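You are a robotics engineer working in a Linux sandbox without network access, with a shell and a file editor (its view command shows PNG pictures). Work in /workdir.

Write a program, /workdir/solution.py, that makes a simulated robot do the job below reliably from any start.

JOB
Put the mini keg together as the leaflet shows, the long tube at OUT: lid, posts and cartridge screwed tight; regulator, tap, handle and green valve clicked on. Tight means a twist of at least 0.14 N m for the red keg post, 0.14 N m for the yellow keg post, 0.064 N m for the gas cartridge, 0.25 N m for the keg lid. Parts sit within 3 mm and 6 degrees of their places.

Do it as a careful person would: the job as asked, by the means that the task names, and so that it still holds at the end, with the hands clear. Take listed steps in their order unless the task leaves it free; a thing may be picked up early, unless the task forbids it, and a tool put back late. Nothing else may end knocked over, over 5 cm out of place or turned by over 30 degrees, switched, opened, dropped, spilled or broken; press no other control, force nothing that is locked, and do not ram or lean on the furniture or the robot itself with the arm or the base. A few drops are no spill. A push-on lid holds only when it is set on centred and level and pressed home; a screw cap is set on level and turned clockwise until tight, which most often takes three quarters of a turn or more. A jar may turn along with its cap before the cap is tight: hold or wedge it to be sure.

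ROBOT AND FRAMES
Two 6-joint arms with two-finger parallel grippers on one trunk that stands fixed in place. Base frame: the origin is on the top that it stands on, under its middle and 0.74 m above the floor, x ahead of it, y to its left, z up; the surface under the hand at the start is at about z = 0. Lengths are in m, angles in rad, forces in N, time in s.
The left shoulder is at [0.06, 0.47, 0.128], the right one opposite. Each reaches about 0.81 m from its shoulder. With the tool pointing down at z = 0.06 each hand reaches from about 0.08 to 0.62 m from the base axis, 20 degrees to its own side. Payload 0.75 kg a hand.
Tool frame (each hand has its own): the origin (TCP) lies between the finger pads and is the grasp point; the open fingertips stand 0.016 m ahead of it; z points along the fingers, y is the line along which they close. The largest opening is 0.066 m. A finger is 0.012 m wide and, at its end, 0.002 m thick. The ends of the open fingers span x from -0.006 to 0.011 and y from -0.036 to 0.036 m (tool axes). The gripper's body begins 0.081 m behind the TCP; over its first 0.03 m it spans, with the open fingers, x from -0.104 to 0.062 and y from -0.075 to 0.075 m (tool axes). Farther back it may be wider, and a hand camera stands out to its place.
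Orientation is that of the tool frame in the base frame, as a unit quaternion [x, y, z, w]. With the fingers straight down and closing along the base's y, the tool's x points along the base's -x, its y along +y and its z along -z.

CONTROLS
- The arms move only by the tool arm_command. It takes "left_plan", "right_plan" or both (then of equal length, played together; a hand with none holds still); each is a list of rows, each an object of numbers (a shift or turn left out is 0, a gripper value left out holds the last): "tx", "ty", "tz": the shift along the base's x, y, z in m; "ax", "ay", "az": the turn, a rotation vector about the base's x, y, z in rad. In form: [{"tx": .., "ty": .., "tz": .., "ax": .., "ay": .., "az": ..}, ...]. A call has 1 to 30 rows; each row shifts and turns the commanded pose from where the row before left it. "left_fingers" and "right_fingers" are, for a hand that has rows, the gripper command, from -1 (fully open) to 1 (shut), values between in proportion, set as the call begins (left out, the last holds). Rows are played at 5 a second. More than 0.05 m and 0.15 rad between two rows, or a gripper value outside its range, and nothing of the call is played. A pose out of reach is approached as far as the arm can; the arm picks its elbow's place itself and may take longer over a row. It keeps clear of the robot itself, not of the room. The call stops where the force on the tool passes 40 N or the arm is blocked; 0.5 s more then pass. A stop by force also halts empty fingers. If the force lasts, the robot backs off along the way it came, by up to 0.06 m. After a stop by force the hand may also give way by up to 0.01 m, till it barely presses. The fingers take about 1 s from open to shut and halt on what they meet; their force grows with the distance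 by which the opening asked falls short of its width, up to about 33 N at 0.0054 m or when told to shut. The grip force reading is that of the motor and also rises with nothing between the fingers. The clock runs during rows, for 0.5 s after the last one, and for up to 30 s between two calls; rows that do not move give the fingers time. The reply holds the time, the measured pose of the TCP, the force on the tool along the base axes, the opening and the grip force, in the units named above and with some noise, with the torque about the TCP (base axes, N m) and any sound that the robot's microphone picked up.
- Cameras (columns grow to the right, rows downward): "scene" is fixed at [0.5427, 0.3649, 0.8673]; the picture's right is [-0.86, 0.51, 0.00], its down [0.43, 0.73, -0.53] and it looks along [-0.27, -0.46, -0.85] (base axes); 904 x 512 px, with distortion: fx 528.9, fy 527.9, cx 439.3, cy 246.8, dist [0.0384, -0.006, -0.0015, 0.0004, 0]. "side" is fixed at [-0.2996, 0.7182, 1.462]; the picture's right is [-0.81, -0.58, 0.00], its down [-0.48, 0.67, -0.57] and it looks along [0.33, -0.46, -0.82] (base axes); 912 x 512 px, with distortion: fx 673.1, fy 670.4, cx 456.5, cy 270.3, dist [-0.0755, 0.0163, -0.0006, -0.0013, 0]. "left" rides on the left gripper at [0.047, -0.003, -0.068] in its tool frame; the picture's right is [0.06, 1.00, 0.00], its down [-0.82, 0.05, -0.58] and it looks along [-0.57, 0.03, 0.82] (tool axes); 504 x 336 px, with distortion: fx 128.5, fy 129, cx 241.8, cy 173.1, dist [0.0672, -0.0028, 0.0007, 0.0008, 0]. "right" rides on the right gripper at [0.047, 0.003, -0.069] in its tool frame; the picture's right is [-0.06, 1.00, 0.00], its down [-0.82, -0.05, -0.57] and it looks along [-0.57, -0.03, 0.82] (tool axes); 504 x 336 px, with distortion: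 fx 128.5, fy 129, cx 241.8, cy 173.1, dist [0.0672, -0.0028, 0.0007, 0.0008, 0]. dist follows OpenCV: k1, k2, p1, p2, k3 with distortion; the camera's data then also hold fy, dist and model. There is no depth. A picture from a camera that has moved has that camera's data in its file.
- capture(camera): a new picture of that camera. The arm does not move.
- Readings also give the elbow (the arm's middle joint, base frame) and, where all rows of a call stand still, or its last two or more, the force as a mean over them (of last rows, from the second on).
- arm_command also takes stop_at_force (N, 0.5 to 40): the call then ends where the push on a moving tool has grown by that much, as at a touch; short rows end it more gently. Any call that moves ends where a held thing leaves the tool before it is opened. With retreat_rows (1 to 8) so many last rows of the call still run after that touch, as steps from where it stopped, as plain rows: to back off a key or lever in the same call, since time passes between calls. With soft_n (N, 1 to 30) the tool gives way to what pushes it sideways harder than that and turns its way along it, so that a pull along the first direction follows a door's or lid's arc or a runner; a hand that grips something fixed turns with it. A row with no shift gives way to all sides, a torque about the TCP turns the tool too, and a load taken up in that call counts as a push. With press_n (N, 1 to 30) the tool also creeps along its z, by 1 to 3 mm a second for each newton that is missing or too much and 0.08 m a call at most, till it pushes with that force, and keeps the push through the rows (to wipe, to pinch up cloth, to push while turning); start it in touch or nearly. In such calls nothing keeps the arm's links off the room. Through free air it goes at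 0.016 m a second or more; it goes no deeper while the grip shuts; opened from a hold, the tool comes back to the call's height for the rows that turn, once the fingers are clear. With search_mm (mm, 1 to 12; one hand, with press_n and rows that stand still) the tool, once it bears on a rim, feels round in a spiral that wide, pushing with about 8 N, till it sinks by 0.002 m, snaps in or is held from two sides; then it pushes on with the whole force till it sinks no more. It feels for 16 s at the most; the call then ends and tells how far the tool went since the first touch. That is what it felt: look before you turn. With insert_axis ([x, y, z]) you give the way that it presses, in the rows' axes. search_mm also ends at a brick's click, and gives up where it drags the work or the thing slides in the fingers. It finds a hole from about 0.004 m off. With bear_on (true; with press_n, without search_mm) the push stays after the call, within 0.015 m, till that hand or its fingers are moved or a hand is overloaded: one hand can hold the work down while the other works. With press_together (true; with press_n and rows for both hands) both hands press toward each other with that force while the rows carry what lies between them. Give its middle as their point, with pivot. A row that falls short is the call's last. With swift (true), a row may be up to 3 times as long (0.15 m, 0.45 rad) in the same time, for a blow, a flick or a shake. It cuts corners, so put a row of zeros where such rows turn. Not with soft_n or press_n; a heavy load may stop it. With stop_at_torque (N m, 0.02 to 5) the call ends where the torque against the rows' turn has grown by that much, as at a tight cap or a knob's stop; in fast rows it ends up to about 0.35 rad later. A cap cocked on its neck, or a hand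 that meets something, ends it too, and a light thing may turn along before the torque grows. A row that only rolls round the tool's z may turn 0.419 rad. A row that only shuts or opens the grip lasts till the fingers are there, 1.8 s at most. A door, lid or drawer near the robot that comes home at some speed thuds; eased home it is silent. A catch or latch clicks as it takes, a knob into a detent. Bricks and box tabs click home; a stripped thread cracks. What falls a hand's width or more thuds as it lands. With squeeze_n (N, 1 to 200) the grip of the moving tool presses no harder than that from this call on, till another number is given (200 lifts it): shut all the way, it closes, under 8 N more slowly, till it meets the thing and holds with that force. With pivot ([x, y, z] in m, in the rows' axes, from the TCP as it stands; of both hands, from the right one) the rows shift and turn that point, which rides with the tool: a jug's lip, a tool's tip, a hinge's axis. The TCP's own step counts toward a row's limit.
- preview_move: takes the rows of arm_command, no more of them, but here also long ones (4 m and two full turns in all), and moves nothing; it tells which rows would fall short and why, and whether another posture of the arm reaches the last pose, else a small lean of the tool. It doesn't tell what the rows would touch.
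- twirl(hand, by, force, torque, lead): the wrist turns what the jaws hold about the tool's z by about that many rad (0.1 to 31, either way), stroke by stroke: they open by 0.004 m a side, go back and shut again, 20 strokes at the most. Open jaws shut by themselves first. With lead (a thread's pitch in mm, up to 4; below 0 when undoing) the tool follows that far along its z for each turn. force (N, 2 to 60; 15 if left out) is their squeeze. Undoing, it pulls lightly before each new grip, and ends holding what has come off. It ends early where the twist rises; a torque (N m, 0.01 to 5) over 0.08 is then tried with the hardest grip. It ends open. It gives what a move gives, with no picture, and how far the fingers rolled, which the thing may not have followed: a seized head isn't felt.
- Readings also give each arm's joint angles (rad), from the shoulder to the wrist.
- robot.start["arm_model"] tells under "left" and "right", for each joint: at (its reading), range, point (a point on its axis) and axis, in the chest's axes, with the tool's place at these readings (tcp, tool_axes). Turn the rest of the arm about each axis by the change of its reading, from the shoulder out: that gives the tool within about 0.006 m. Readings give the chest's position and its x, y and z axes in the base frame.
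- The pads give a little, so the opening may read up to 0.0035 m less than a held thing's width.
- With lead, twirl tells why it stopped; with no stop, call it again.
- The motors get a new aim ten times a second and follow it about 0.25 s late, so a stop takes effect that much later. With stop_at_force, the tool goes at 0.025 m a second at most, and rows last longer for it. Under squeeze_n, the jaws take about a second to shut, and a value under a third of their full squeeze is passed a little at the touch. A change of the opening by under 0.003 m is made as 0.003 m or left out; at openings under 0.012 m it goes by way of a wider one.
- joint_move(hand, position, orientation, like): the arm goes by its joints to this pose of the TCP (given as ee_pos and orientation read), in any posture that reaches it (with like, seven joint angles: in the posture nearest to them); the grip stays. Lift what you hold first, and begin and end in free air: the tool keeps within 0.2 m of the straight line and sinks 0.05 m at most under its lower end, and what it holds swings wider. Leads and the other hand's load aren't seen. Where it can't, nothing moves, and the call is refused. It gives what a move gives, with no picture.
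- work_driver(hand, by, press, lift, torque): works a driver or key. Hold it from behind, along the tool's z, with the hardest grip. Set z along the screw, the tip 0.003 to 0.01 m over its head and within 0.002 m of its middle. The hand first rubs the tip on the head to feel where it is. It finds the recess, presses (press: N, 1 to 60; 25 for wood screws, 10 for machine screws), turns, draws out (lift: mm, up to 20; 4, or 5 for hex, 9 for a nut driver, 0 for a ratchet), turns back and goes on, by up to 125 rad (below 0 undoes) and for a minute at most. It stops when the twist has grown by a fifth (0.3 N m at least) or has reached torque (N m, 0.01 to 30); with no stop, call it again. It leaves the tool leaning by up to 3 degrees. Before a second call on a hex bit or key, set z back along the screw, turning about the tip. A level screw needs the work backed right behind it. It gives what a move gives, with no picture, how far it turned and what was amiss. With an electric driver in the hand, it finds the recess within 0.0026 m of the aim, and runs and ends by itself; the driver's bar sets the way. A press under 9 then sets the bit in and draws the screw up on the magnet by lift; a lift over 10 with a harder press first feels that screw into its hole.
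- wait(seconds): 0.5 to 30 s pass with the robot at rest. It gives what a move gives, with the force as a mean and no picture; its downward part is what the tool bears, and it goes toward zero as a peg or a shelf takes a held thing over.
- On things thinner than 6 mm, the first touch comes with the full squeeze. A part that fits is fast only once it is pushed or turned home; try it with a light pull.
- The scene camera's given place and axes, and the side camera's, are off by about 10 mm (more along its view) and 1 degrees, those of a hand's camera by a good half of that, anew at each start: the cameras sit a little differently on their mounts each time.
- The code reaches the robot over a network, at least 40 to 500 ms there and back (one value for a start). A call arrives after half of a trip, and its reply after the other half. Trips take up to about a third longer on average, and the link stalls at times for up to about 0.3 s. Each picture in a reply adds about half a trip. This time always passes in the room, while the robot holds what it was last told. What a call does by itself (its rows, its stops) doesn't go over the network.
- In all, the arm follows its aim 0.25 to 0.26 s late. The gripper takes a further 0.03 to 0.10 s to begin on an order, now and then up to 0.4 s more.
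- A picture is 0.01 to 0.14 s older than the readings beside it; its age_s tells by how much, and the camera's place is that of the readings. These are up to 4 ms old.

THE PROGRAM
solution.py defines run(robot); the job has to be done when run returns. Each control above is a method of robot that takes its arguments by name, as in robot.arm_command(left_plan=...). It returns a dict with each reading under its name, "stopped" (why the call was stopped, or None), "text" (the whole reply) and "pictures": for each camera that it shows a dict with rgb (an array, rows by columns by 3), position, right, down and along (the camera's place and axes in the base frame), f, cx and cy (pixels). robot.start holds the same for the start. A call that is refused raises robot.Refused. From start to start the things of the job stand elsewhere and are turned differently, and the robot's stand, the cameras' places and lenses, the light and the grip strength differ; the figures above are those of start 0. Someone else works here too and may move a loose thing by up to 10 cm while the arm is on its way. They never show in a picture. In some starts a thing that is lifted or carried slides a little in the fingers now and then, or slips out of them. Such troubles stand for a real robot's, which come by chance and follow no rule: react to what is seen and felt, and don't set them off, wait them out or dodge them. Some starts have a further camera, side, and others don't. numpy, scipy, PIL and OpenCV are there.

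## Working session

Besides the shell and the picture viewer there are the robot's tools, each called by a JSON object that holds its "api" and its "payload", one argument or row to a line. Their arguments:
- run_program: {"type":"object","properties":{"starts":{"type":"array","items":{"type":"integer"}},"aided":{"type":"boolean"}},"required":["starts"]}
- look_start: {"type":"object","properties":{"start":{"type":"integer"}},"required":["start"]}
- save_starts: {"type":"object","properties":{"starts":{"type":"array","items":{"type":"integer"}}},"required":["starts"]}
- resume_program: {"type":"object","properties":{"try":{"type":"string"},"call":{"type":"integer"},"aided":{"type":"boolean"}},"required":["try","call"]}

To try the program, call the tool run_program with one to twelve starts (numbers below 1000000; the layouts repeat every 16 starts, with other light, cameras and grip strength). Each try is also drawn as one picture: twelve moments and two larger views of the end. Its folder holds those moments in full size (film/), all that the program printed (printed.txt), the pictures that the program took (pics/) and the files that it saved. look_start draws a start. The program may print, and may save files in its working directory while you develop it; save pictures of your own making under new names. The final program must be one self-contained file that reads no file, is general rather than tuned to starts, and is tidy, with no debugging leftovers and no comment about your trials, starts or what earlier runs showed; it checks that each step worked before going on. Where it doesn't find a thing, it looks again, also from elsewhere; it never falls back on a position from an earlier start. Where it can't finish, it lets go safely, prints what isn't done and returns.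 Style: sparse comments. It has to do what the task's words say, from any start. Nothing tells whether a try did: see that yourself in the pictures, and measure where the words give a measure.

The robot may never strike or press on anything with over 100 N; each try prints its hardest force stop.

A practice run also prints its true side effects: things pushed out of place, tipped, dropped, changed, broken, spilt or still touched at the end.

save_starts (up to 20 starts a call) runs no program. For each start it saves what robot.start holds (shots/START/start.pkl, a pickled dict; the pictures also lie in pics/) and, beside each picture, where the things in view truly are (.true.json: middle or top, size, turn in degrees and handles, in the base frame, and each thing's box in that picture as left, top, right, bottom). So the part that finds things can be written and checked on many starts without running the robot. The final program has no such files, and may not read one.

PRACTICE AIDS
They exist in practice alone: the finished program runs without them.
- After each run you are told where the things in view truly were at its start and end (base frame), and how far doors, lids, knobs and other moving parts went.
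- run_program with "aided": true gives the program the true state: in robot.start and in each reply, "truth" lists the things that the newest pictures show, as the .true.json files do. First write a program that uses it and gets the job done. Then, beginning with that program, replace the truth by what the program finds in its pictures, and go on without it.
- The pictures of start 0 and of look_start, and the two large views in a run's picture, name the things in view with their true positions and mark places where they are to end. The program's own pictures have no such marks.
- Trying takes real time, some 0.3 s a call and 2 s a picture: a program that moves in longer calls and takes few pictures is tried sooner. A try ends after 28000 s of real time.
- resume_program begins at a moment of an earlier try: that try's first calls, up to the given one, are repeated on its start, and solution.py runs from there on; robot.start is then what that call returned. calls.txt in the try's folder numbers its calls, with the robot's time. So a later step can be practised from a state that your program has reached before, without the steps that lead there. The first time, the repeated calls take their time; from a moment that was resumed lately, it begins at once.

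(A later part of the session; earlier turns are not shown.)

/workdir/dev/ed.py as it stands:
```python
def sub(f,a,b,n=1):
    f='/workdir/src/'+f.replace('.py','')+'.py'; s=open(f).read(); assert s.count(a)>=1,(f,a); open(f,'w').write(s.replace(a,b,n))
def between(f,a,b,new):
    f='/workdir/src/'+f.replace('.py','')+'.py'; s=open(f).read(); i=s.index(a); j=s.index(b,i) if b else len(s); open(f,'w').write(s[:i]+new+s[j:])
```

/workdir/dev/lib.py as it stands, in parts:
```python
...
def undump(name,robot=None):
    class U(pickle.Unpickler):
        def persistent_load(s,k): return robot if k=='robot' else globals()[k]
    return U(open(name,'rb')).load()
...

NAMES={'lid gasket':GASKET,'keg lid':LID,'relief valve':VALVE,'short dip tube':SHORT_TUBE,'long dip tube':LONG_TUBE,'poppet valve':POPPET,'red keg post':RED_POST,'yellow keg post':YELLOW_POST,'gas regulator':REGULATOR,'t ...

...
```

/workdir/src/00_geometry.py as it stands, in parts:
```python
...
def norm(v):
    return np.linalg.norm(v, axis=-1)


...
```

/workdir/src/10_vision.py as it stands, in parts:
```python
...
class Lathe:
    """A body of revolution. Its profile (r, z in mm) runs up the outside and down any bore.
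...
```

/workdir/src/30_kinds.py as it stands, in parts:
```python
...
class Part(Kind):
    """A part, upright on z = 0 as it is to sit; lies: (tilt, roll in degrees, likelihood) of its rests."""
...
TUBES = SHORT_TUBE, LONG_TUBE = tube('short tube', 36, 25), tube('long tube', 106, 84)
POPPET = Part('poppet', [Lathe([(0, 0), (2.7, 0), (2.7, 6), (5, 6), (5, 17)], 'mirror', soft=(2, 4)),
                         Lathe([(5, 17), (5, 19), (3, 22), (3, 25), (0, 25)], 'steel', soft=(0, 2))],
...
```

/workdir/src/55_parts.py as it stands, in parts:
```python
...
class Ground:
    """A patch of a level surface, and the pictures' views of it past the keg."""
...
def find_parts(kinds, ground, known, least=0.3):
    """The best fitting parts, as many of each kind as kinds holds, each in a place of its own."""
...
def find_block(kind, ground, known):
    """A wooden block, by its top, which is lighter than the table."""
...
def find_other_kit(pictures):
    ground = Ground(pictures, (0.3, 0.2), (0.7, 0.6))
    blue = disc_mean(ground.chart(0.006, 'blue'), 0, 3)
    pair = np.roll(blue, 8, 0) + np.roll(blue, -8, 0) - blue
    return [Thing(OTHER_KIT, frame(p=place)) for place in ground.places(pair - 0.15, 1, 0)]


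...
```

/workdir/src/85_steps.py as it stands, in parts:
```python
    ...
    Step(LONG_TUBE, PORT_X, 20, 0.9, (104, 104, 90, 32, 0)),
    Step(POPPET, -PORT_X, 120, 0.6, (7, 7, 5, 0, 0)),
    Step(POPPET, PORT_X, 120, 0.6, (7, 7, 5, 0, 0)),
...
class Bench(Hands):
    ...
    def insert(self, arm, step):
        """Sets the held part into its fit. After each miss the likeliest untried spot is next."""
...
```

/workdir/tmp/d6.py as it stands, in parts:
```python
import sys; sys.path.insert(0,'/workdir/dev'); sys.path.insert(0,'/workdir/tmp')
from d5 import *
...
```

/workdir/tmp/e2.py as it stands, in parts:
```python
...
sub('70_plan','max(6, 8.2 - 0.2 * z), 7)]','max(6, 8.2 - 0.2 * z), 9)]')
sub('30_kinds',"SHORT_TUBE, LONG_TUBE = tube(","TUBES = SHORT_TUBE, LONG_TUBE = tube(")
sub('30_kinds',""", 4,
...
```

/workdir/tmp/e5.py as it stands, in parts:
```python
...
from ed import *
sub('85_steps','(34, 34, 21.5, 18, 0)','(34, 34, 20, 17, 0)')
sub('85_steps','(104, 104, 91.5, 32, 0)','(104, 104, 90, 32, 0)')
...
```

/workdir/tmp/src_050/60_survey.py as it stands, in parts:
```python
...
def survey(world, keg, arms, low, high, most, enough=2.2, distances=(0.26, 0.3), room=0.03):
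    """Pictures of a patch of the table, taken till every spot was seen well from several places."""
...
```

```bash
cd /workdir && python - <<'EOF'
import sys; sys.path.insert(0,'/workdir/dev')
from ed import *
between('30_kinds',"POPPET = Part(","RED_POST,",'''POPPET = Part('poppet', [Lathe([(0, 0), (2.5, 0), (2.5, 7.2), (5, 7.2), (5, 19)], 'mirror', soft=(2, 4)),
                         Lathe([(5, 19), (5, 21.8), (2.6, 23.2), (2.6, 26), (0, 26)], 'steel', soft=(0, 2))],
              [(0, 0, 1), (90, 0, 0.8)], [Grip(17, 10)])
''')
sub('85_steps','120, 0.6, (7, 7, 5, 0, 0)','120, 0.6, (7, 7, 4, 0, 0)',2)
EOF
cat > tmp/p4.py <<'EOF'
import sys; sys.path.insert(0,'/workdir/dev')
from lib import *
import lib; lib.note=lambda *a:None
from multiprocessing import Pool
def one(f):
    S=undump(f); B=S['B']; w=B.world; pics=S.get('pics') or S['pictures']
    w.things=[t for t in w.things if (not isinstance(t.kind,Part) or t in getattr(B,'seated',[])) and not len(t.kind.holes) and t.kind is not OTHER_KIT]
    w.things+=find_other_kit(pics); ground=Ground(pics,WORK_LOW,WORK_HIGH,keg=B.keg)
    for kind in BLOCKS: w.things += find_block(kind, ground, w.things)
    G=find_parts(PARTS, ground, w.things, 0.2); out=f[-11:-4]+' B%d'%sum(len(t.kind.holes)>0 for t in w.things)
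    truth=S['truth'] if 'sv_' in f else [dict(name=n,centre=c) for n,c in (('short dip tube',(.296,.219,.005)),('long dip tube',(.196,.157,.005)),('poppet valve',(.187,.203,.005)),('poppet valve',(.465,.015,.013)))]
    for kind in dict.fromkeys(PARTS):
        ts=[t for t in truth if NAMES.get(t['name']) is kind]; gs=[g for g in G if g.kind is kind]
        if not ts: continue
        out+=' '+kind.name[:3]
        for g in gs:
            e=min(norm(g.middle-t['centre']) for t in ts)*1e3; out+=f' {g.score*100:.0f}'+('' if e<(9 if kind in(TAP,REGULATOR) else 5)+(kind is TAP)*14 else f'[{e:.0f}]')
        out+=' MISS'*(len(ts)-len(gs))
    return out
with Pool(2) as p: print('\n'.join(p.map(one,sorted(glob.glob('tmp/sv_*.pkl'))+glob.glob('runs/054*/cases/*survey.pkl'))))
EOF
LIBSRC=/workdir/tmp/src_050 python tmp/p4.py; python tmp/p4.py
```

```text
start49 B3 gas 80 MISS MISS MISS MISS MISS MISS MISS MISS MISS MISS MISS MISS MISS MISS MISS MISS MISS MISS MISS MISS MISS MISS MISS MISS MISS MISS MISS MISS MISS MISS MISS MISS MISS MISS MISS MISS MISS MISS MISS MISS MISS MISS MISS MISS MISS MISS MISS MISS MISS MISS MISS MISS MISS MISS MISS MISS MISS MISS MISS MISS MISS MISS MISS MISS MISS MISS MISS MISS MISS MISS MISS MISS MISS MISS MISS MISS MISS MISS MISS MISS MISS MISS MISS MISS MISS MISS MISS MISS MISS MISS MISS MISS MISS MISS MISS MISS MISS MISS lid 84 MISS MISS MISS MISS MISS MISS MISS MISS MISS MISS MISS MISS MISS MISS MISS MISS MISS MISS MISS MISS MISS MISS MISS MISS MISS MISS MISS MISS MISS MISS MISS MISS MISS MISS MISS MISS MISS MISS MISS MISS MISS MISS MISS MISS MISS MISS MISS MISS MISS MISS MISS MISS MISS MISS MISS MISS MISS MISS MISS MISS MISS MISS MISS MISS MISS MISS MISS MISS MISS MISS MISS MISS MISS MISS MISS MISS MISS MISS MISS MISS MISS MISS MISS MISS MISS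 MISS MISS MISS MISS MISS MISS MISS MISS MISS MISS MISS MISS MISS gre 61 MISS MISS MISS MISS MISS MISS MISS MISS MISS MISS MISS MISS MISS MISS MISS MISS MISS MISS MISS MISS MISS MISS MISS MISS MISS MISS MISS MISS MISS MISS MISS MISS MISS MISS MISS MISS MISS MISS MISS MISS MISS MISS MISS MISS MISS MISS MISS MISS MISS MISS MISS MISS MISS MISS MISS MISS MISS MISS MISS MISS MISS MISS MISS MISS MISS MISS MISS MISS MISS MISS MISS MISS MISS MISS MISS MISS MISS MISS MISS MISS MISS MISS MISS MISS MISS MISS MISS MISS MISS MISS MISS MISS MISS MISS MISS MISS MISS MISS sho 81 MISS MISS MISS MISS MISS MISS MISS MISS MISS MISS MISS MISS MISS MISS MISS MISS MISS MISS MISS MISS MISS MISS MISS MISS MISS MISS MISS MISS MISS MISS MISS MISS MISS MISS MISS MISS MISS MISS MISS MISS MISS MISS MISS MISS MISS MISS MISS MISS MISS MISS MISS MISS MISS MISS MISS MISS MISS MISS MISS MISS MISS MISS MISS MISS MISS MISS MISS MISS MISS MISS MISS MISS MISS MISS MISS MISS MISS MISS MISS MISS MISS MISS MISS MISS MISS MISS MISS MISS MISS MISS MISS MISS MISS MISS MISS MISS MISS MISS lon 65 MISS MISS MISS MISS MISS MISS MISS MISS MISS MISS MISS MISS MISS MISS MISS MISS MISS MISS MISS MISS MISS MISS MISS MISS MISS MISS MISS MISS MISS MISS MISS MISS MISS MISS MISS MISS MISS MISS MISS MISS MISS MISS MISS MISS MISS MISS MISS MISS MISS MISS MISS MISS MISS MISS MISS MISS MISS MISS MISS MISS MISS MISS MISS MISS MISS MISS MISS MISS MISS MISS MISS MISS MISS MISS MISS MISS MISS MISS MISS MISS MISS MISS MISS MISS MISS MISS MISS MISS MISS MISS MISS MISS MISS MISS MISS MISS MISS MISS pop 71 67 MISS MISS MISS MISS MISS MISS MISS MISS MISS MISS MISS MISS MISS MISS MISS MISS MISS MISS MISS MISS MISS MISS MISS MISS MISS MISS MISS MISS MISS MISS MISS MISS MISS MISS MISS MISS MISS MISS MISS MISS MISS MISS MISS MISS MISS MISS MISS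 MISS MISS MISS MISS MISS MISS MISS MISS MISS MISS MISS MISS MISS MISS MISS MISS MISS MISS MISS MISS MISS MISS MISS MISS MISS MISS MISS MISS MISS MISS MISS MISS MISS MISS MISS MISS MISS MISS MISS MISS MISS MISS MISS MISS MISS MISS MISS MISS MISS MISS MISS MISS MISS MISS MISS MISS MISS MISS MISS MISS MISS MISS MISS MISS MISS MISS MISS MISS MISS MISS MISS MISS MISS MISS MISS MISS MISS MISS MISS MISS MISS MISS MISS MISS MISS MISS MISS MISS MISS MISS MISS MISS MISS MISS MISS MISS MISS MISS MISS MISS MISS MISS MISS MISS MISS MISS MISS MISS MISS MISS MISS MISS MISS MISS MISS MISS MISS MISS MISS MISS MISS MISS MISS MISS MISS MISS MISS MISS MISS MISS MISS MISS MISS MISS MISS MISS MISS MISS MISS MISS MISS MISS MISS MISS MISS MISS MISS MISS MISS red 67 MISS MISS MISS MISS MISS MISS MISS MISS MISS MISS MISS MISS MISS MISS MISS MISS MISS MISS MISS MISS MISS MISS MISS MISS MISS MISS MISS MISS MISS MISS MISS MISS MISS MISS MISS MISS MISS MISS MISS MISS MISS MISS MISS MISS MISS MISS MISS MISS MISS MISS MISS MISS MISS MISS MISS MISS MISS MISS MISS MISS MISS MISS MISS MISS MISS MISS MISS MISS MISS MISS MISS MISS MISS MISS MISS MISS MISS MISS MISS MISS MISS MISS MISS MISS MISS MISS MISS MISS MISS MISS MISS MISS MISS MISS MISS MISS MISS MISS yel 64 MISS MISS MISS MISS MISS MISS MISS MISS MISS MISS MISS MISS MISS MISS MISS MISS MISS MISS MISS MISS MISS MISS MISS MISS MISS MISS MISS MISS MISS MISS MISS MISS MISS MISS MISS MISS MISS MISS MISS MISS MISS MISS MISS MISS MISS MISS MISS MISS MISS MISS MISS MISS MISS MISS MISS MISS MISS MISS MISS MISS MISS MISS MISS MISS MISS MISS MISS MISS MISS MISS MISS MISS MISS MISS MISS MISS MISS MISS MISS MISS MISS MISS MISS MISS MISS MISS MISS MISS MISS MISS MISS MISS MISS MISS MISS MISS MISS MISS reg 57 MISS MISS MISS MISS MISS MISS MISS MISS MISS MISS MISS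 MISS MISS MISS MISS MISS MISS MISS MISS MISS MISS MISS MISS MISS MISS MISS MISS MISS MISS MISS MISS MISS MISS MISS MISS MISS MISS MISS MISS MISS MISS MISS MISS MISS MISS MISS MISS MISS MISS MISS MISS MISS MISS MISS MISS MISS MISS MISS MISS MISS MISS MISS MISS MISS MISS MISS MISS MISS MISS MISS MISS MISS MISS MISS MISS MISS MISS MISS MISS MISS MISS MISS MISS MISS MISS MISS MISS MISS MISS MISS MISS MISS MISS MISS MISS MISS MISS MISS tap 57 MISS MISS MISS MISS MISS MISS MISS MISS MISS MISS MISS MISS MISS MISS MISS MISS MISS MISS MISS MISS MISS MISS MISS MISS MISS MISS MISS MISS MISS MISS MISS MISS MISS MISS MISS MISS MISS MISS MISS MISS MISS MISS MISS MISS MISS MISS MISS MISS MISS MISS MISS MISS MISS MISS MISS MISS MISS MISS MISS MISS MISS MISS MISS MISS MISS MISS MISS MISS MISS MISS MISS MISS MISS MISS MISS MISS MISS MISS MISS MISS MISS MISS MISS MISS MISS MISS MISS MISS MISS MISS MISS MISS MISS MISS MISS MISS MISS MISS han 63 MISS MISS MISS MISS MISS MISS MISS MISS MISS MISS MISS MISS MISS MISS MISS MISS MISS MISS MISS MISS MISS MISS MISS MISS MISS MISS MISS MISS MISS MISS MISS MISS MISS MISS MISS MISS MISS MISS MISS MISS MISS MISS MISS MISS MISS MISS MISS MISS MISS MISS MISS MISS MISS MISS MISS MISS MISS MISS MISS MISS MISS MISS MISS MISS MISS MISS MISS MISS MISS MISS MISS MISS MISS MISS MISS MISS MISS MISS MISS MISS MISS MISS MISS MISS MISS MISS MISS MISS MISS MISS MISS MISS MISS MISS MISS MISS MISS MISS car 59 MISS MISS MISS MISS MISS MISS MISS MISS MISS MISS MISS MISS MISS MISS MISS MISS MISS MISS MISS MISS MISS MISS MISS MISS MISS MISS MISS MISS MISS MISS MISS MISS MISS MISS MISS MISS MISS MISS MISS MISS MISS MISS MISS MISS MISS MISS MISS MISS MISS MISS MISS MISS MISS MISS MISS MISS MISS MISS MISS MISS MISS MISS MISS MISS MISS MISS MISS MISS MISS MISS MISS MISS MISS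 MISS MISS MISS MISS MISS MISS MISS MISS MISS MISS MISS MISS MISS MISS MISS MISS MISS MISS MISS MISS MISS MISS MISS MISS MISS
start50 B3 gas 76 MISS MISS MISS MISS MISS MISS MISS MISS MISS MISS MISS MISS MISS MISS MISS MISS MISS MISS MISS MISS MISS MISS MISS MISS MISS MISS MISS MISS MISS MISS MISS MISS MISS MISS MISS MISS MISS MISS MISS MISS MISS MISS MISS MISS MISS MISS MISS MISS MISS MISS MISS MISS MISS MISS MISS MISS MISS MISS MISS MISS MISS MISS MISS MISS MISS MISS MISS MISS MISS MISS MISS MISS MISS MISS MISS MISS MISS MISS MISS MISS MISS MISS MISS MISS MISS MISS MISS MISS MISS MISS MISS MISS lid 85 MISS MISS MISS MISS MISS MISS MISS MISS MISS MISS MISS MISS MISS MISS MISS MISS MISS MISS MISS MISS MISS MISS MISS MISS MISS MISS MISS MISS MISS MISS MISS MISS MISS MISS MISS MISS MISS MISS MISS MISS MISS MISS MISS MISS MISS MISS MISS MISS MISS MISS MISS MISS MISS MISS MISS MISS MISS MISS MISS MISS MISS MISS MISS MISS MISS MISS MISS MISS MISS MISS MISS MISS MISS MISS MISS MISS MISS MISS MISS MISS MISS MISS MISS MISS MISS MISS MISS MISS MISS MISS MISS MISS gre 59 MISS MISS MISS MISS MISS MISS MISS MISS MISS MISS MISS MISS MISS MISS MISS MISS MISS MISS MISS MISS MISS MISS MISS MISS MISS MISS MISS MISS MISS MISS MISS MISS MISS MISS MISS MISS MISS MISS MISS MISS MISS MISS MISS MISS MISS MISS MISS MISS MISS MISS MISS MISS MISS MISS MISS MISS MISS MISS MISS MISS MISS MISS MISS MISS MISS MISS MISS MISS MISS MISS MISS MISS MISS MISS MISS MISS MISS MISS MISS MISS MISS MISS MISS MISS MISS MISS MISS MISS MISS MISS MISS MISS sho 84 MISS MISS MISS MISS MISS MISS MISS MISS MISS MISS MISS MISS MISS MISS MISS MISS MISS MISS MISS MISS MISS MISS MISS MISS MISS MISS MISS MISS MISS MISS MISS MISS MISS MISS MISS MISS MISS MISS MISS MISS MISS MISS MISS MISS MISS MISS MISS MISS MISS MISS MISS MISS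 MISS MISS MISS MISS MISS MISS MISS MISS MISS MISS MISS MISS MISS MISS MISS MISS MISS MISS MISS MISS MISS MISS MISS MISS MISS MISS MISS MISS MISS MISS MISS MISS MISS MISS MISS MISS MISS MISS MISS MISS lon 80 MISS MISS MISS MISS MISS MISS MISS MISS MISS MISS MISS MISS MISS MISS MISS MISS MISS MISS MISS MISS MISS MISS MISS MISS MISS MISS MISS MISS MISS MISS MISS MISS MISS MISS MISS MISS MISS MISS MISS MISS MISS MISS MISS MISS MISS MISS MISS MISS MISS MISS MISS MISS MISS MISS MISS MISS MISS MISS MISS MISS MISS MISS MISS MISS MISS MISS MISS MISS MISS MISS MISS MISS MISS MISS MISS MISS MISS MISS MISS MISS MISS MISS MISS MISS MISS MISS MISS MISS MISS MISS MISS MISS pop 68 56[5] MISS MISS MISS MISS MISS MISS MISS MISS MISS MISS MISS MISS MISS MISS MISS MISS MISS MISS MISS MISS MISS MISS MISS MISS MISS MISS MISS MISS MISS MISS MISS MISS MISS MISS MISS MISS MISS MISS MISS MISS MISS MISS MISS MISS MISS MISS MISS MISS MISS MISS MISS MISS MISS MISS MISS MISS MISS MISS MISS MISS MISS MISS MISS MISS MISS MISS MISS MISS MISS MISS MISS MISS MISS MISS MISS MISS MISS MISS MISS MISS MISS MISS MISS MISS MISS MISS MISS MISS MISS MISS MISS MISS MISS MISS MISS MISS MISS MISS MISS MISS MISS MISS MISS MISS MISS MISS MISS MISS MISS MISS MISS MISS MISS MISS MISS MISS MISS MISS MISS MISS MISS MISS MISS MISS MISS MISS MISS MISS MISS MISS MISS MISS MISS MISS MISS MISS MISS MISS MISS MISS MISS MISS MISS MISS MISS MISS MISS MISS MISS MISS MISS MISS MISS MISS MISS MISS MISS MISS MISS MISS MISS MISS MISS MISS MISS MISS MISS MISS MISS MISS MISS MISS MISS MISS MISS MISS MISS MISS MISS MISS MISS MISS MISS MISS red 67 MISS MISS MISS MISS MISS MISS MISS MISS MISS MISS MISS MISS MISS MISS MISS MISS MISS MISS MISS MISS MISS MISS MISS MISS MISS MISS MISS MISS MISS MISS MISS MISS MISS MISS MISS MISS MISS MISS MISS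 MISS MISS MISS MISS MISS MISS MISS MISS MISS MISS MISS MISS MISS MISS MISS MISS MISS MISS MISS MISS MISS MISS MISS MISS MISS MISS MISS MISS MISS MISS MISS MISS MISS MISS MISS MISS MISS MISS MISS MISS MISS MISS MISS MISS MISS MISS MISS MISS MISS MISS MISS MISS MISS yel 66 MISS MISS MISS MISS MISS MISS MISS MISS MISS MISS MISS MISS MISS MISS MISS MISS MISS MISS MISS MISS MISS MISS MISS MISS MISS MISS MISS MISS MISS MISS MISS MISS MISS MISS MISS MISS MISS MISS MISS MISS MISS MISS MISS MISS MISS MISS MISS MISS MISS MISS MISS MISS MISS MISS MISS MISS MISS MISS MISS MISS MISS MISS MISS MISS MISS MISS MISS MISS MISS MISS MISS MISS MISS MISS MISS MISS MISS MISS MISS MISS MISS MISS MISS MISS MISS MISS MISS MISS MISS MISS MISS MISS reg 50 MISS MISS MISS MISS MISS MISS MISS MISS MISS MISS MISS MISS MISS MISS MISS MISS MISS MISS MISS MISS MISS MISS MISS MISS MISS MISS MISS MISS MISS MISS MISS MISS MISS MISS MISS MISS MISS MISS MISS MISS MISS MISS MISS MISS MISS MISS MISS MISS MISS MISS MISS MISS MISS MISS MISS MISS MISS MISS MISS MISS MISS MISS MISS MISS MISS MISS MISS MISS MISS MISS MISS MISS MISS MISS MISS MISS MISS MISS MISS MISS MISS MISS MISS MISS MISS MISS MISS MISS MISS MISS MISS MISS tap 54 MISS MISS MISS MISS MISS MISS MISS MISS MISS MISS MISS MISS MISS MISS MISS MISS MISS MISS MISS MISS MISS MISS MISS MISS MISS MISS MISS MISS MISS MISS MISS MISS MISS MISS MISS MISS MISS MISS MISS MISS MISS MISS MISS MISS MISS MISS MISS MISS MISS MISS MISS MISS MISS MISS MISS MISS MISS MISS MISS MISS MISS MISS MISS MISS MISS MISS MISS MISS MISS MISS MISS MISS MISS MISS MISS MISS MISS MISS MISS MISS MISS MISS MISS MISS MISS MISS MISS MISS MISS MISS MISS MISS han 61 MISS MISS MISS MISS MISS MISS MISS MISS MISS MISS MISS MISS MISS MISS MISS MISS MISS MISS MISS MISS MISS MISS MISS MISS MISS MISS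 MISS MISS MISS MISS MISS MISS MISS MISS MISS MISS MISS MISS MISS MISS MISS MISS MISS MISS MISS MISS MISS MISS MISS MISS MISS MISS MISS MISS MISS MISS MISS MISS MISS MISS MISS MISS MISS MISS MISS MISS MISS MISS MISS MISS MISS MISS MISS MISS MISS MISS MISS MISS MISS MISS MISS MISS MISS MISS MISS MISS MISS MISS MISS MISS MISS MISS car 63 MISS MISS MISS MISS MISS MISS MISS MISS MISS MISS MISS MISS MISS MISS MISS MISS MISS MISS MISS MISS MISS MISS MISS MISS MISS MISS MISS MISS MISS MISS MISS MISS MISS MISS MISS MISS MISS MISS MISS MISS MISS MISS MISS MISS MISS MISS MISS MISS MISS MISS MISS MISS MISS MISS MISS MISS MISS MISS MISS MISS MISS MISS MISS MISS MISS MISS MISS MISS MISS MISS MISS MISS MISS MISS MISS MISS MISS MISS MISS MISS MISS MISS MISS MISS MISS MISS MISS MISS MISS MISS MISS MISS
start51 B3 gas 47 MISS MISS MISS MISS MISS MISS MISS MISS MISS MISS MISS MISS MISS MISS MISS MISS MISS MISS MISS MISS MISS MISS MISS MISS MISS MISS MISS MISS MISS MISS MISS MISS MISS MISS MISS MISS MISS MISS MISS MISS MISS MISS MISS MISS MISS MISS MISS MISS MISS MISS MISS MISS MISS MISS MISS MISS MISS MISS MISS MISS MISS MISS MISS MISS MISS MISS MISS MISS MISS MISS MISS MISS MISS MISS MISS MISS MISS MISS MISS MISS MISS MISS MISS MISS MISS MISS MISS MISS lid 78 MISS MISS MISS MISS MISS MISS MISS MISS MISS MISS MISS MISS MISS MISS MISS MISS MISS MISS MISS MISS MISS MISS MISS MISS MISS MISS MISS MISS MISS MISS MISS MISS MISS MISS MISS MISS MISS MISS MISS MISS MISS MISS MISS MISS MISS MISS MISS MISS MISS MISS MISS MISS MISS MISS MISS MISS MISS MISS MISS MISS MISS MISS MISS MISS MISS MISS MISS MISS MISS MISS MISS MISS MISS MISS MISS MISS MISS MISS MISS MISS MISS MISS MISS MISS MISS MISS MISS MISS gre 74 MISS MISS MISS MISS MISS MISS MISS MISS MISS MISS MISS MISS MISS MISS MISS MISS MISS MISS MISS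 MISS MISS MISS MISS MISS MISS MISS MISS MISS MISS MISS MISS MISS MISS MISS MISS MISS MISS MISS MISS MISS MISS MISS MISS MISS MISS MISS MISS MISS MISS MISS MISS MISS MISS MISS MISS MISS MISS MISS MISS MISS MISS MISS MISS MISS MISS MISS MISS MISS MISS MISS MISS MISS MISS MISS MISS MISS MISS MISS MISS MISS MISS MISS MISS MISS MISS MISS MISS MISS sho 71 MISS MISS MISS MISS MISS MISS MISS MISS MISS MISS MISS MISS MISS MISS MISS MISS MISS MISS MISS MISS MISS MISS MISS MISS MISS MISS MISS MISS MISS MISS MISS MISS MISS MISS MISS MISS MISS MISS MISS MISS MISS MISS MISS MISS MISS MISS MISS MISS MISS MISS MISS MISS MISS MISS MISS MISS MISS MISS MISS MISS MISS MISS MISS MISS MISS MISS MISS MISS MISS MISS MISS MISS MISS MISS MISS MISS MISS MISS MISS MISS MISS MISS MISS MISS MISS MISS MISS MISS lon 74 MISS MISS MISS MISS MISS MISS MISS MISS MISS MISS MISS MISS MISS MISS MISS MISS MISS MISS MISS MISS MISS MISS MISS MISS MISS MISS MISS MISS MISS MISS MISS MISS MISS MISS MISS MISS MISS MISS MISS MISS MISS MISS MISS MISS MISS MISS MISS MISS MISS MISS MISS MISS MISS MISS MISS MISS MISS MISS MISS MISS MISS MISS MISS MISS MISS MISS MISS MISS MISS MISS MISS MISS MISS MISS MISS MISS MISS MISS MISS MISS MISS MISS MISS MISS MISS MISS MISS MISS pop 68 53 MISS MISS MISS MISS MISS MISS MISS MISS MISS MISS MISS MISS MISS MISS MISS MISS MISS MISS MISS MISS MISS MISS MISS MISS MISS MISS MISS MISS MISS MISS MISS MISS MISS MISS MISS MISS MISS MISS MISS MISS MISS MISS MISS MISS MISS MISS MISS MISS MISS MISS MISS MISS MISS MISS MISS MISS MISS MISS MISS MISS MISS MISS MISS MISS MISS MISS MISS MISS MISS MISS MISS MISS MISS MISS MISS MISS MISS MISS MISS MISS MISS MISS MISS MISS MISS MISS MISS MISS MISS MISS MISS MISS MISS MISS MISS MISS MISS MISS MISS MISS MISS MISS MISS MISS MISS MISS MISS MISS MISS MISS MISS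 MISS MISS MISS MISS MISS MISS MISS MISS MISS MISS MISS MISS MISS MISS MISS MISS MISS MISS MISS MISS MISS MISS MISS MISS MISS MISS MISS MISS MISS MISS MISS MISS MISS MISS MISS MISS MISS MISS MISS MISS MISS MISS MISS MISS MISS MISS MISS MISS MISS MISS MISS MISS MISS MISS MISS MISS MISS MISS MISS MISS MISS MISS MISS MISS MISS red 61 MISS MISS MISS MISS MISS MISS MISS MISS MISS MISS MISS MISS MISS MISS MISS MISS MISS MISS MISS MISS MISS MISS MISS MISS MISS MISS MISS MISS MISS MISS MISS MISS MISS MISS MISS MISS MISS MISS MISS MISS MISS MISS MISS MISS MISS MISS MISS MISS MISS MISS MISS MISS MISS MISS MISS MISS MISS MISS MISS MISS MISS MISS MISS MISS MISS MISS MISS MISS MISS MISS MISS MISS MISS MISS MISS MISS MISS MISS MISS MISS MISS MISS MISS MISS MISS MISS MISS MISS yel 70 MISS MISS MISS MISS MISS MISS MISS MISS MISS MISS MISS MISS MISS MISS MISS MISS MISS MISS MISS MISS MISS MISS MISS MISS MISS MISS MISS MISS MISS MISS MISS MISS MISS MISS MISS MISS MISS MISS MISS MISS MISS MISS MISS MISS MISS MISS MISS MISS MISS MISS MISS MISS MISS MISS MISS MISS MISS MISS MISS MISS MISS MISS MISS MISS MISS MISS MISS MISS MISS MISS MISS MISS MISS MISS MISS MISS MISS MISS MISS MISS MISS MISS MISS MISS MISS MISS MISS MISS reg 52 MISS MISS MISS MISS MISS MISS MISS MISS MISS MISS MISS MISS MISS MISS MISS MISS MISS MISS MISS MISS MISS MISS MISS MISS MISS MISS MISS MISS MISS MISS MISS MISS MISS MISS MISS MISS MISS MISS MISS MISS MISS MISS MISS MISS MISS MISS MISS MISS MISS MISS MISS MISS MISS MISS MISS MISS MISS MISS MISS MISS MISS MISS MISS MISS MISS MISS MISS MISS MISS MISS MISS MISS MISS MISS MISS MISS MISS MISS MISS MISS MISS MISS MISS MISS MISS MISS MISS MISS tap 58 MISS MISS MISS MISS MISS MISS MISS MISS MISS MISS MISS MISS MISS MISS MISS MISS MISS MISS MISS MISS MISS MISS MISS MISS MISS MISS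 MISS MISS MISS MISS MISS MISS MISS MISS MISS MISS MISS MISS MISS MISS MISS MISS MISS MISS MISS MISS MISS MISS MISS MISS MISS MISS MISS MISS MISS MISS MISS MISS MISS MISS MISS MISS MISS MISS MISS MISS MISS MISS MISS MISS MISS MISS MISS MISS MISS MISS MISS MISS MISS MISS MISS MISS MISS MISS MISS MISS MISS MISS han 60 MISS MISS MISS MISS MISS MISS MISS MISS MISS MISS MISS MISS MISS MISS MISS MISS MISS MISS MISS MISS MISS MISS MISS MISS MISS MISS MISS MISS MISS MISS MISS MISS MISS MISS MISS MISS MISS MISS MISS MISS MISS MISS MISS MISS MISS MISS MISS MISS MISS MISS MISS MISS MISS MISS MISS MISS MISS MISS MISS MISS MISS MISS MISS MISS MISS MISS MISS MISS MISS MISS MISS MISS MISS MISS MISS MISS MISS MISS MISS MISS MISS MISS MISS MISS MISS MISS MISS MISS car 68 MISS MISS MISS MISS MISS MISS MISS MISS MISS MISS MISS MISS MISS MISS MISS MISS MISS MISS MISS MISS MISS MISS MISS MISS MISS MISS MISS MISS MISS MISS MISS MISS MISS MISS MISS MISS MISS MISS MISS MISS MISS MISS MISS MISS MISS MISS MISS MISS MISS MISS MISS MISS MISS MISS MISS MISS MISS MISS MISS MISS MISS MISS MISS MISS MISS MISS MISS MISS MISS MISS MISS MISS MISS MISS MISS MISS MISS MISS MISS MISS MISS MISS MISS MISS MISS MISS MISS MISS
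< truncated lines 4-20 >
...S MISS MISS MISS MISS MISS MISS MISS MISS MISS MISS MISS MISS MISS MISS MISS MISS MISS MISS MISS MISS MISS MISS MISS MISS MISS MISS MISS MISS MISS MISS MISS MISS MISS MISS MISS MISS MISS MISS MISS MISS gre 66 MISS MISS MISS MISS MISS MISS MISS MISS MISS MISS MISS MISS MISS MISS MISS MISS MISS MISS MISS MISS MISS MISS MISS MISS MISS MISS MISS MISS MISS MISS MISS MISS MISS MISS MISS MISS MISS MISS MISS MISS MISS MISS MISS MISS MISS MISS MISS MISS MISS MISS MISS MISS MISS MISS MISS MISS MISS MISS MISS MISS MISS MISS MISS MISS MISS MISS MISS MISS MISS MISS MISS MISS MISS MISS MISS MISS MISS MISS MISS MISS MISS MISS MISS MISS MISS MISS MISS MISS MISS MISS MISS MISS MISS sho 69 MISS MISS MISS MISS MISS MISS MISS MISS MISS MISS MISS MISS MISS MISS MISS MISS MISS MISS MISS MISS MISS MISS MISS MISS MISS MISS MISS MISS MISS MISS MISS MISS MISS MISS MISS MISS MISS MISS MISS MISS MISS MISS MISS MISS MISS MISS MISS MISS MISS MISS MISS MISS MISS MISS MISS MISS MISS MISS MISS MISS MISS MISS MISS MISS MISS MISS MISS MISS MISS MISS MISS MISS MISS MISS MISS MISS MISS MISS MISS MISS MISS MISS MISS MISS MISS MISS MISS MISS MISS MISS MISS MISS MISS lon 80 MISS MISS MISS MISS MISS MISS MISS MISS MISS MISS MISS MISS MISS MISS MISS MISS MISS MISS MISS MISS MISS MISS MISS MISS MISS MISS MISS MISS MISS MISS MISS MISS MISS MISS MISS MISS MISS MISS MISS MISS MISS MISS MISS MISS MISS MISS MISS MISS MISS MISS MISS MISS MISS MISS MISS MISS MISS MISS MISS MISS MISS MISS MISS MISS MISS MISS MISS MISS MISS MISS MISS MISS MISS MISS MISS MISS MISS MISS MISS MISS MISS MISS MISS MISS MISS MISS MISS MISS MISS MISS MISS MISS MISS pop 65 54 MISS MISS MISS MISS MISS MISS MISS MISS MISS MISS MISS MISS MISS MISS MISS MISS MISS MISS MISS MISS MISS MISS MISS MISS MISS MISS MISS MISS MISS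 MISS MISS MISS MISS MISS MISS MISS MISS MISS MISS MISS MISS MISS MISS MISS MISS MISS MISS MISS MISS MISS MISS MISS MISS MISS MISS MISS MISS MISS MISS MISS MISS MISS MISS MISS MISS MISS MISS MISS MISS MISS MISS MISS MISS MISS MISS MISS MISS MISS MISS MISS MISS MISS MISS MISS MISS MISS MISS MISS MISS MISS MISS MISS MISS MISS MISS MISS MISS MISS MISS MISS MISS MISS MISS MISS MISS MISS MISS MISS MISS MISS MISS MISS MISS MISS MISS MISS MISS MISS MISS MISS MISS MISS MISS MISS MISS MISS MISS MISS MISS MISS MISS MISS MISS MISS MISS MISS MISS MISS MISS MISS MISS MISS MISS MISS MISS MISS MISS MISS MISS MISS MISS MISS MISS MISS MISS MISS MISS MISS MISS MISS MISS MISS MISS MISS MISS MISS MISS MISS MISS MISS MISS MISS MISS MISS MISS MISS MISS MISS MISS MISS MISS MISS MISS MISS MISS MISS red 66 MISS MISS MISS MISS MISS MISS MISS MISS MISS MISS MISS MISS MISS MISS MISS MISS MISS MISS MISS MISS MISS MISS MISS MISS MISS MISS MISS MISS MISS MISS MISS MISS MISS MISS MISS MISS MISS MISS MISS MISS MISS MISS MISS MISS MISS MISS MISS MISS MISS MISS MISS MISS MISS MISS MISS MISS MISS MISS MISS MISS MISS MISS MISS MISS MISS MISS MISS MISS MISS MISS MISS MISS MISS MISS MISS MISS MISS MISS MISS MISS MISS MISS MISS MISS MISS MISS MISS MISS MISS MISS MISS MISS MISS yel 59 MISS MISS MISS MISS MISS MISS MISS MISS MISS MISS MISS MISS MISS MISS MISS MISS MISS MISS MISS MISS MISS MISS MISS MISS MISS MISS MISS MISS MISS MISS MISS MISS MISS MISS MISS MISS MISS MISS MISS MISS MISS MISS MISS MISS MISS MISS MISS MISS MISS MISS MISS MISS MISS MISS MISS MISS MISS MISS MISS MISS MISS MISS MISS MISS MISS MISS MISS MISS MISS MISS MISS MISS MISS MISS MISS MISS MISS MISS MISS MISS MISS MISS MISS MISS MISS MISS MISS MISS MISS MISS MISS MISS MISS reg 54 MISS MISS MISS MISS MISS MISS MISS MISS MISS MISS MISS MISS MISS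 MISS MISS MISS MISS MISS MISS MISS MISS MISS MISS MISS MISS MISS MISS MISS MISS MISS MISS MISS MISS MISS MISS MISS MISS MISS MISS MISS MISS MISS MISS MISS MISS MISS MISS MISS MISS MISS MISS MISS MISS MISS MISS MISS MISS MISS MISS MISS MISS MISS MISS MISS MISS MISS MISS MISS MISS MISS MISS MISS MISS MISS MISS MISS MISS MISS MISS MISS MISS MISS MISS MISS MISS MISS MISS MISS MISS MISS MISS MISS MISS tap 53 MISS MISS MISS MISS MISS MISS MISS MISS MISS MISS MISS MISS MISS MISS MISS MISS MISS MISS MISS MISS MISS MISS MISS MISS MISS MISS MISS MISS MISS MISS MISS MISS MISS MISS MISS MISS MISS MISS MISS MISS MISS MISS MISS MISS MISS MISS MISS MISS MISS MISS MISS MISS MISS MISS MISS MISS MISS MISS MISS MISS MISS MISS MISS MISS MISS MISS MISS MISS MISS MISS MISS MISS MISS MISS MISS MISS MISS MISS MISS MISS MISS MISS MISS MISS MISS MISS MISS MISS MISS MISS MISS MISS MISS han 59 MISS MISS MISS MISS MISS MISS MISS MISS MISS MISS MISS MISS MISS MISS MISS MISS MISS MISS MISS MISS MISS MISS MISS MISS MISS MISS MISS MISS MISS MISS MISS MISS MISS MISS MISS MISS MISS MISS MISS MISS MISS MISS MISS MISS MISS MISS MISS MISS MISS MISS MISS MISS MISS MISS MISS MISS MISS MISS MISS MISS MISS MISS MISS MISS MISS MISS MISS MISS MISS MISS MISS MISS MISS MISS MISS MISS MISS MISS MISS MISS MISS MISS MISS MISS MISS MISS MISS MISS MISS MISS MISS MISS MISS car 75 MISS MISS MISS MISS MISS MISS MISS MISS MISS MISS MISS MISS MISS MISS MISS MISS MISS MISS MISS MISS MISS MISS MISS MISS MISS MISS MISS MISS MISS MISS MISS MISS MISS MISS MISS MISS MISS MISS MISS MISS MISS MISS MISS MISS MISS MISS MISS MISS MISS MISS MISS MISS MISS MISS MISS MISS MISS MISS MISS MISS MISS MISS MISS MISS MISS MISS MISS MISS MISS MISS MISS MISS MISS MISS MISS MISS MISS MISS MISS MISS MISS MISS MISS MISS MISS MISS MISS MISS MISS MISS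 MISS MISS MISS
start59 B3 gas 84 MISS MISS MISS MISS MISS MISS MISS MISS MISS MISS MISS MISS MISS MISS MISS MISS MISS MISS MISS MISS MISS MISS MISS MISS MISS MISS MISS MISS MISS MISS MISS MISS MISS MISS MISS MISS MISS MISS MISS MISS MISS MISS MISS MISS MISS MISS MISS MISS MISS MISS MISS MISS MISS MISS MISS MISS MISS MISS MISS MISS MISS MISS MISS MISS MISS MISS MISS MISS MISS MISS MISS MISS MISS MISS MISS MISS MISS MISS MISS MISS MISS MISS MISS MISS MISS MISS MISS MISS MISS MISS MISS MISS MISS MISS lid 83 MISS MISS MISS MISS MISS MISS MISS MISS MISS MISS MISS MISS MISS MISS MISS MISS MISS MISS MISS MISS MISS MISS MISS MISS MISS MISS MISS MISS MISS MISS MISS MISS MISS MISS MISS MISS MISS MISS MISS MISS MISS MISS MISS MISS MISS MISS MISS MISS MISS MISS MISS MISS MISS MISS MISS MISS MISS MISS MISS MISS MISS MISS MISS MISS MISS MISS MISS MISS MISS MISS MISS MISS MISS MISS MISS MISS MISS MISS MISS MISS MISS MISS MISS MISS MISS MISS MISS MISS MISS MISS MISS MISS MISS MISS gre 65 MISS MISS MISS MISS MISS MISS MISS MISS MISS MISS MISS MISS MISS MISS MISS MISS MISS MISS MISS MISS MISS MISS MISS MISS MISS MISS MISS MISS MISS MISS MISS MISS MISS MISS MISS MISS MISS MISS MISS MISS MISS MISS MISS MISS MISS MISS MISS MISS MISS MISS MISS MISS MISS MISS MISS MISS MISS MISS MISS MISS MISS MISS MISS MISS MISS MISS MISS MISS MISS MISS MISS MISS MISS MISS MISS MISS MISS MISS MISS MISS MISS MISS MISS MISS MISS MISS MISS MISS MISS MISS MISS MISS MISS MISS sho 63 MISS MISS MISS MISS MISS MISS MISS MISS MISS MISS MISS MISS MISS MISS MISS MISS MISS MISS MISS MISS MISS MISS MISS MISS MISS MISS MISS MISS MISS MISS MISS MISS MISS MISS MISS MISS MISS MISS MISS MISS MISS MISS MISS MISS MISS MISS MISS MISS MISS MISS MISS MISS MISS MISS MISS MISS MISS MISS MISS MISS MISS MISS MISS MISS MISS MISS MISS MISS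 MISS MISS MISS MISS MISS MISS MISS MISS MISS MISS MISS MISS MISS MISS MISS MISS MISS MISS MISS MISS MISS MISS MISS MISS MISS MISS lon 67 MISS MISS MISS MISS MISS MISS MISS MISS MISS MISS MISS MISS MISS MISS MISS MISS MISS MISS MISS MISS MISS MISS MISS MISS MISS MISS MISS MISS MISS MISS MISS MISS MISS MISS MISS MISS MISS MISS MISS MISS MISS MISS MISS MISS MISS MISS MISS MISS MISS MISS MISS MISS MISS MISS MISS MISS MISS MISS MISS MISS MISS MISS MISS MISS MISS MISS MISS MISS MISS MISS MISS MISS MISS MISS MISS MISS MISS MISS MISS MISS MISS MISS MISS MISS MISS MISS MISS MISS MISS MISS MISS MISS MISS MISS pop 55 53 MISS MISS MISS MISS MISS MISS MISS MISS MISS MISS MISS MISS MISS MISS MISS MISS MISS MISS MISS MISS MISS MISS MISS MISS MISS MISS MISS MISS MISS MISS MISS MISS MISS MISS MISS MISS MISS MISS MISS MISS MISS MISS MISS MISS MISS MISS MISS MISS MISS MISS MISS MISS MISS MISS MISS MISS MISS MISS MISS MISS MISS MISS MISS MISS MISS MISS MISS MISS MISS MISS MISS MISS MISS MISS MISS MISS MISS MISS MISS MISS MISS MISS MISS MISS MISS MISS MISS MISS MISS MISS MISS MISS MISS MISS MISS MISS MISS MISS MISS MISS MISS MISS MISS MISS MISS MISS MISS MISS MISS MISS MISS MISS MISS MISS MISS MISS MISS MISS MISS MISS MISS MISS MISS MISS MISS MISS MISS MISS MISS MISS MISS MISS MISS MISS MISS MISS MISS MISS MISS MISS MISS MISS MISS MISS MISS MISS MISS MISS MISS MISS MISS MISS MISS MISS MISS MISS MISS MISS MISS MISS MISS MISS MISS MISS MISS MISS MISS MISS MISS MISS MISS MISS MISS MISS MISS MISS MISS MISS MISS MISS MISS MISS MISS MISS MISS MISS MISS MISS red 56 MISS MISS MISS MISS MISS MISS MISS MISS MISS MISS MISS MISS MISS MISS MISS MISS MISS MISS MISS MISS MISS MISS MISS MISS MISS MISS MISS MISS MISS MISS MISS MISS MISS MISS MISS MISS MISS MISS MISS MISS MISS MISS MISS MISS MISS MISS MISS MISS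 MISS MISS MISS MISS MISS MISS MISS MISS MISS MISS MISS MISS MISS MISS MISS MISS MISS MISS MISS MISS MISS MISS MISS MISS MISS MISS MISS MISS MISS MISS MISS MISS MISS MISS MISS MISS MISS MISS MISS MISS MISS MISS MISS MISS MISS MISS yel 68 MISS MISS MISS MISS MISS MISS MISS MISS MISS MISS MISS MISS MISS MISS MISS MISS MISS MISS MISS MISS MISS MISS MISS MISS MISS MISS MISS MISS MISS MISS MISS MISS MISS MISS MISS MISS MISS MISS MISS MISS MISS MISS MISS MISS MISS MISS MISS MISS MISS MISS MISS MISS MISS MISS MISS MISS MISS MISS MISS MISS MISS MISS MISS MISS MISS MISS MISS MISS MISS MISS MISS MISS MISS MISS MISS MISS MISS MISS MISS MISS MISS MISS MISS MISS MISS MISS MISS MISS MISS MISS MISS MISS reg 49 MISS MISS MISS MISS MISS MISS MISS MISS MISS MISS MISS MISS MISS MISS MISS MISS MISS MISS MISS MISS MISS MISS MISS MISS MISS MISS MISS MISS MISS MISS MISS MISS MISS MISS MISS MISS MISS MISS MISS MISS MISS MISS MISS MISS MISS MISS MISS MISS MISS MISS MISS MISS MISS MISS MISS MISS MISS MISS MISS MISS MISS MISS MISS MISS MISS MISS MISS MISS MISS MISS MISS MISS MISS MISS MISS MISS MISS MISS MISS MISS MISS MISS MISS MISS MISS MISS MISS MISS MISS MISS MISS MISS MISS MISS tap 46 MISS MISS MISS MISS MISS MISS MISS MISS MISS MISS MISS MISS MISS MISS MISS MISS MISS MISS MISS MISS MISS MISS MISS MISS MISS MISS MISS MISS MISS MISS MISS MISS MISS MISS MISS MISS MISS MISS MISS MISS MISS MISS MISS MISS MISS MISS MISS MISS MISS MISS MISS MISS MISS MISS MISS MISS MISS MISS MISS MISS MISS MISS MISS MISS MISS MISS MISS MISS MISS MISS MISS MISS MISS MISS MISS MISS MISS MISS MISS MISS MISS MISS MISS MISS MISS MISS MISS MISS MISS MISS MISS MISS MISS MISS han 64 MISS MISS MISS MISS MISS MISS MISS MISS MISS MISS MISS MISS MISS MISS MISS MISS MISS MISS MISS MISS MISS MISS MISS MISS MISS MISS MISS MISS MISS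 MISS MISS MISS MISS MISS MISS MISS MISS MISS MISS MISS MISS MISS MISS MISS MISS MISS MISS MISS MISS MISS MISS MISS MISS MISS MISS MISS MISS MISS MISS MISS MISS MISS MISS MISS MISS MISS MISS MISS MISS MISS MISS MISS MISS MISS MISS MISS MISS MISS MISS MISS MISS MISS MISS MISS MISS MISS MISS MISS MISS MISS MISS MISS MISS MISS car 56 MISS MISS MISS MISS MISS MISS MISS MISS MISS MISS MISS MISS MISS MISS MISS MISS MISS MISS MISS MISS MISS MISS MISS MISS MISS MISS MISS MISS MISS MISS MISS MISS MISS MISS MISS MISS MISS MISS MISS MISS MISS MISS MISS MISS MISS MISS MISS MISS MISS MISS MISS MISS MISS MISS MISS MISS MISS MISS MISS MISS MISS MISS MISS MISS MISS MISS MISS MISS MISS MISS MISS MISS MISS MISS MISS MISS MISS MISS MISS MISS MISS MISS MISS MISS MISS MISS MISS MISS MISS MISS MISS MISS MISS MISS
_survey B3 sho 32[140] lon 29[699] pop 62 32
```

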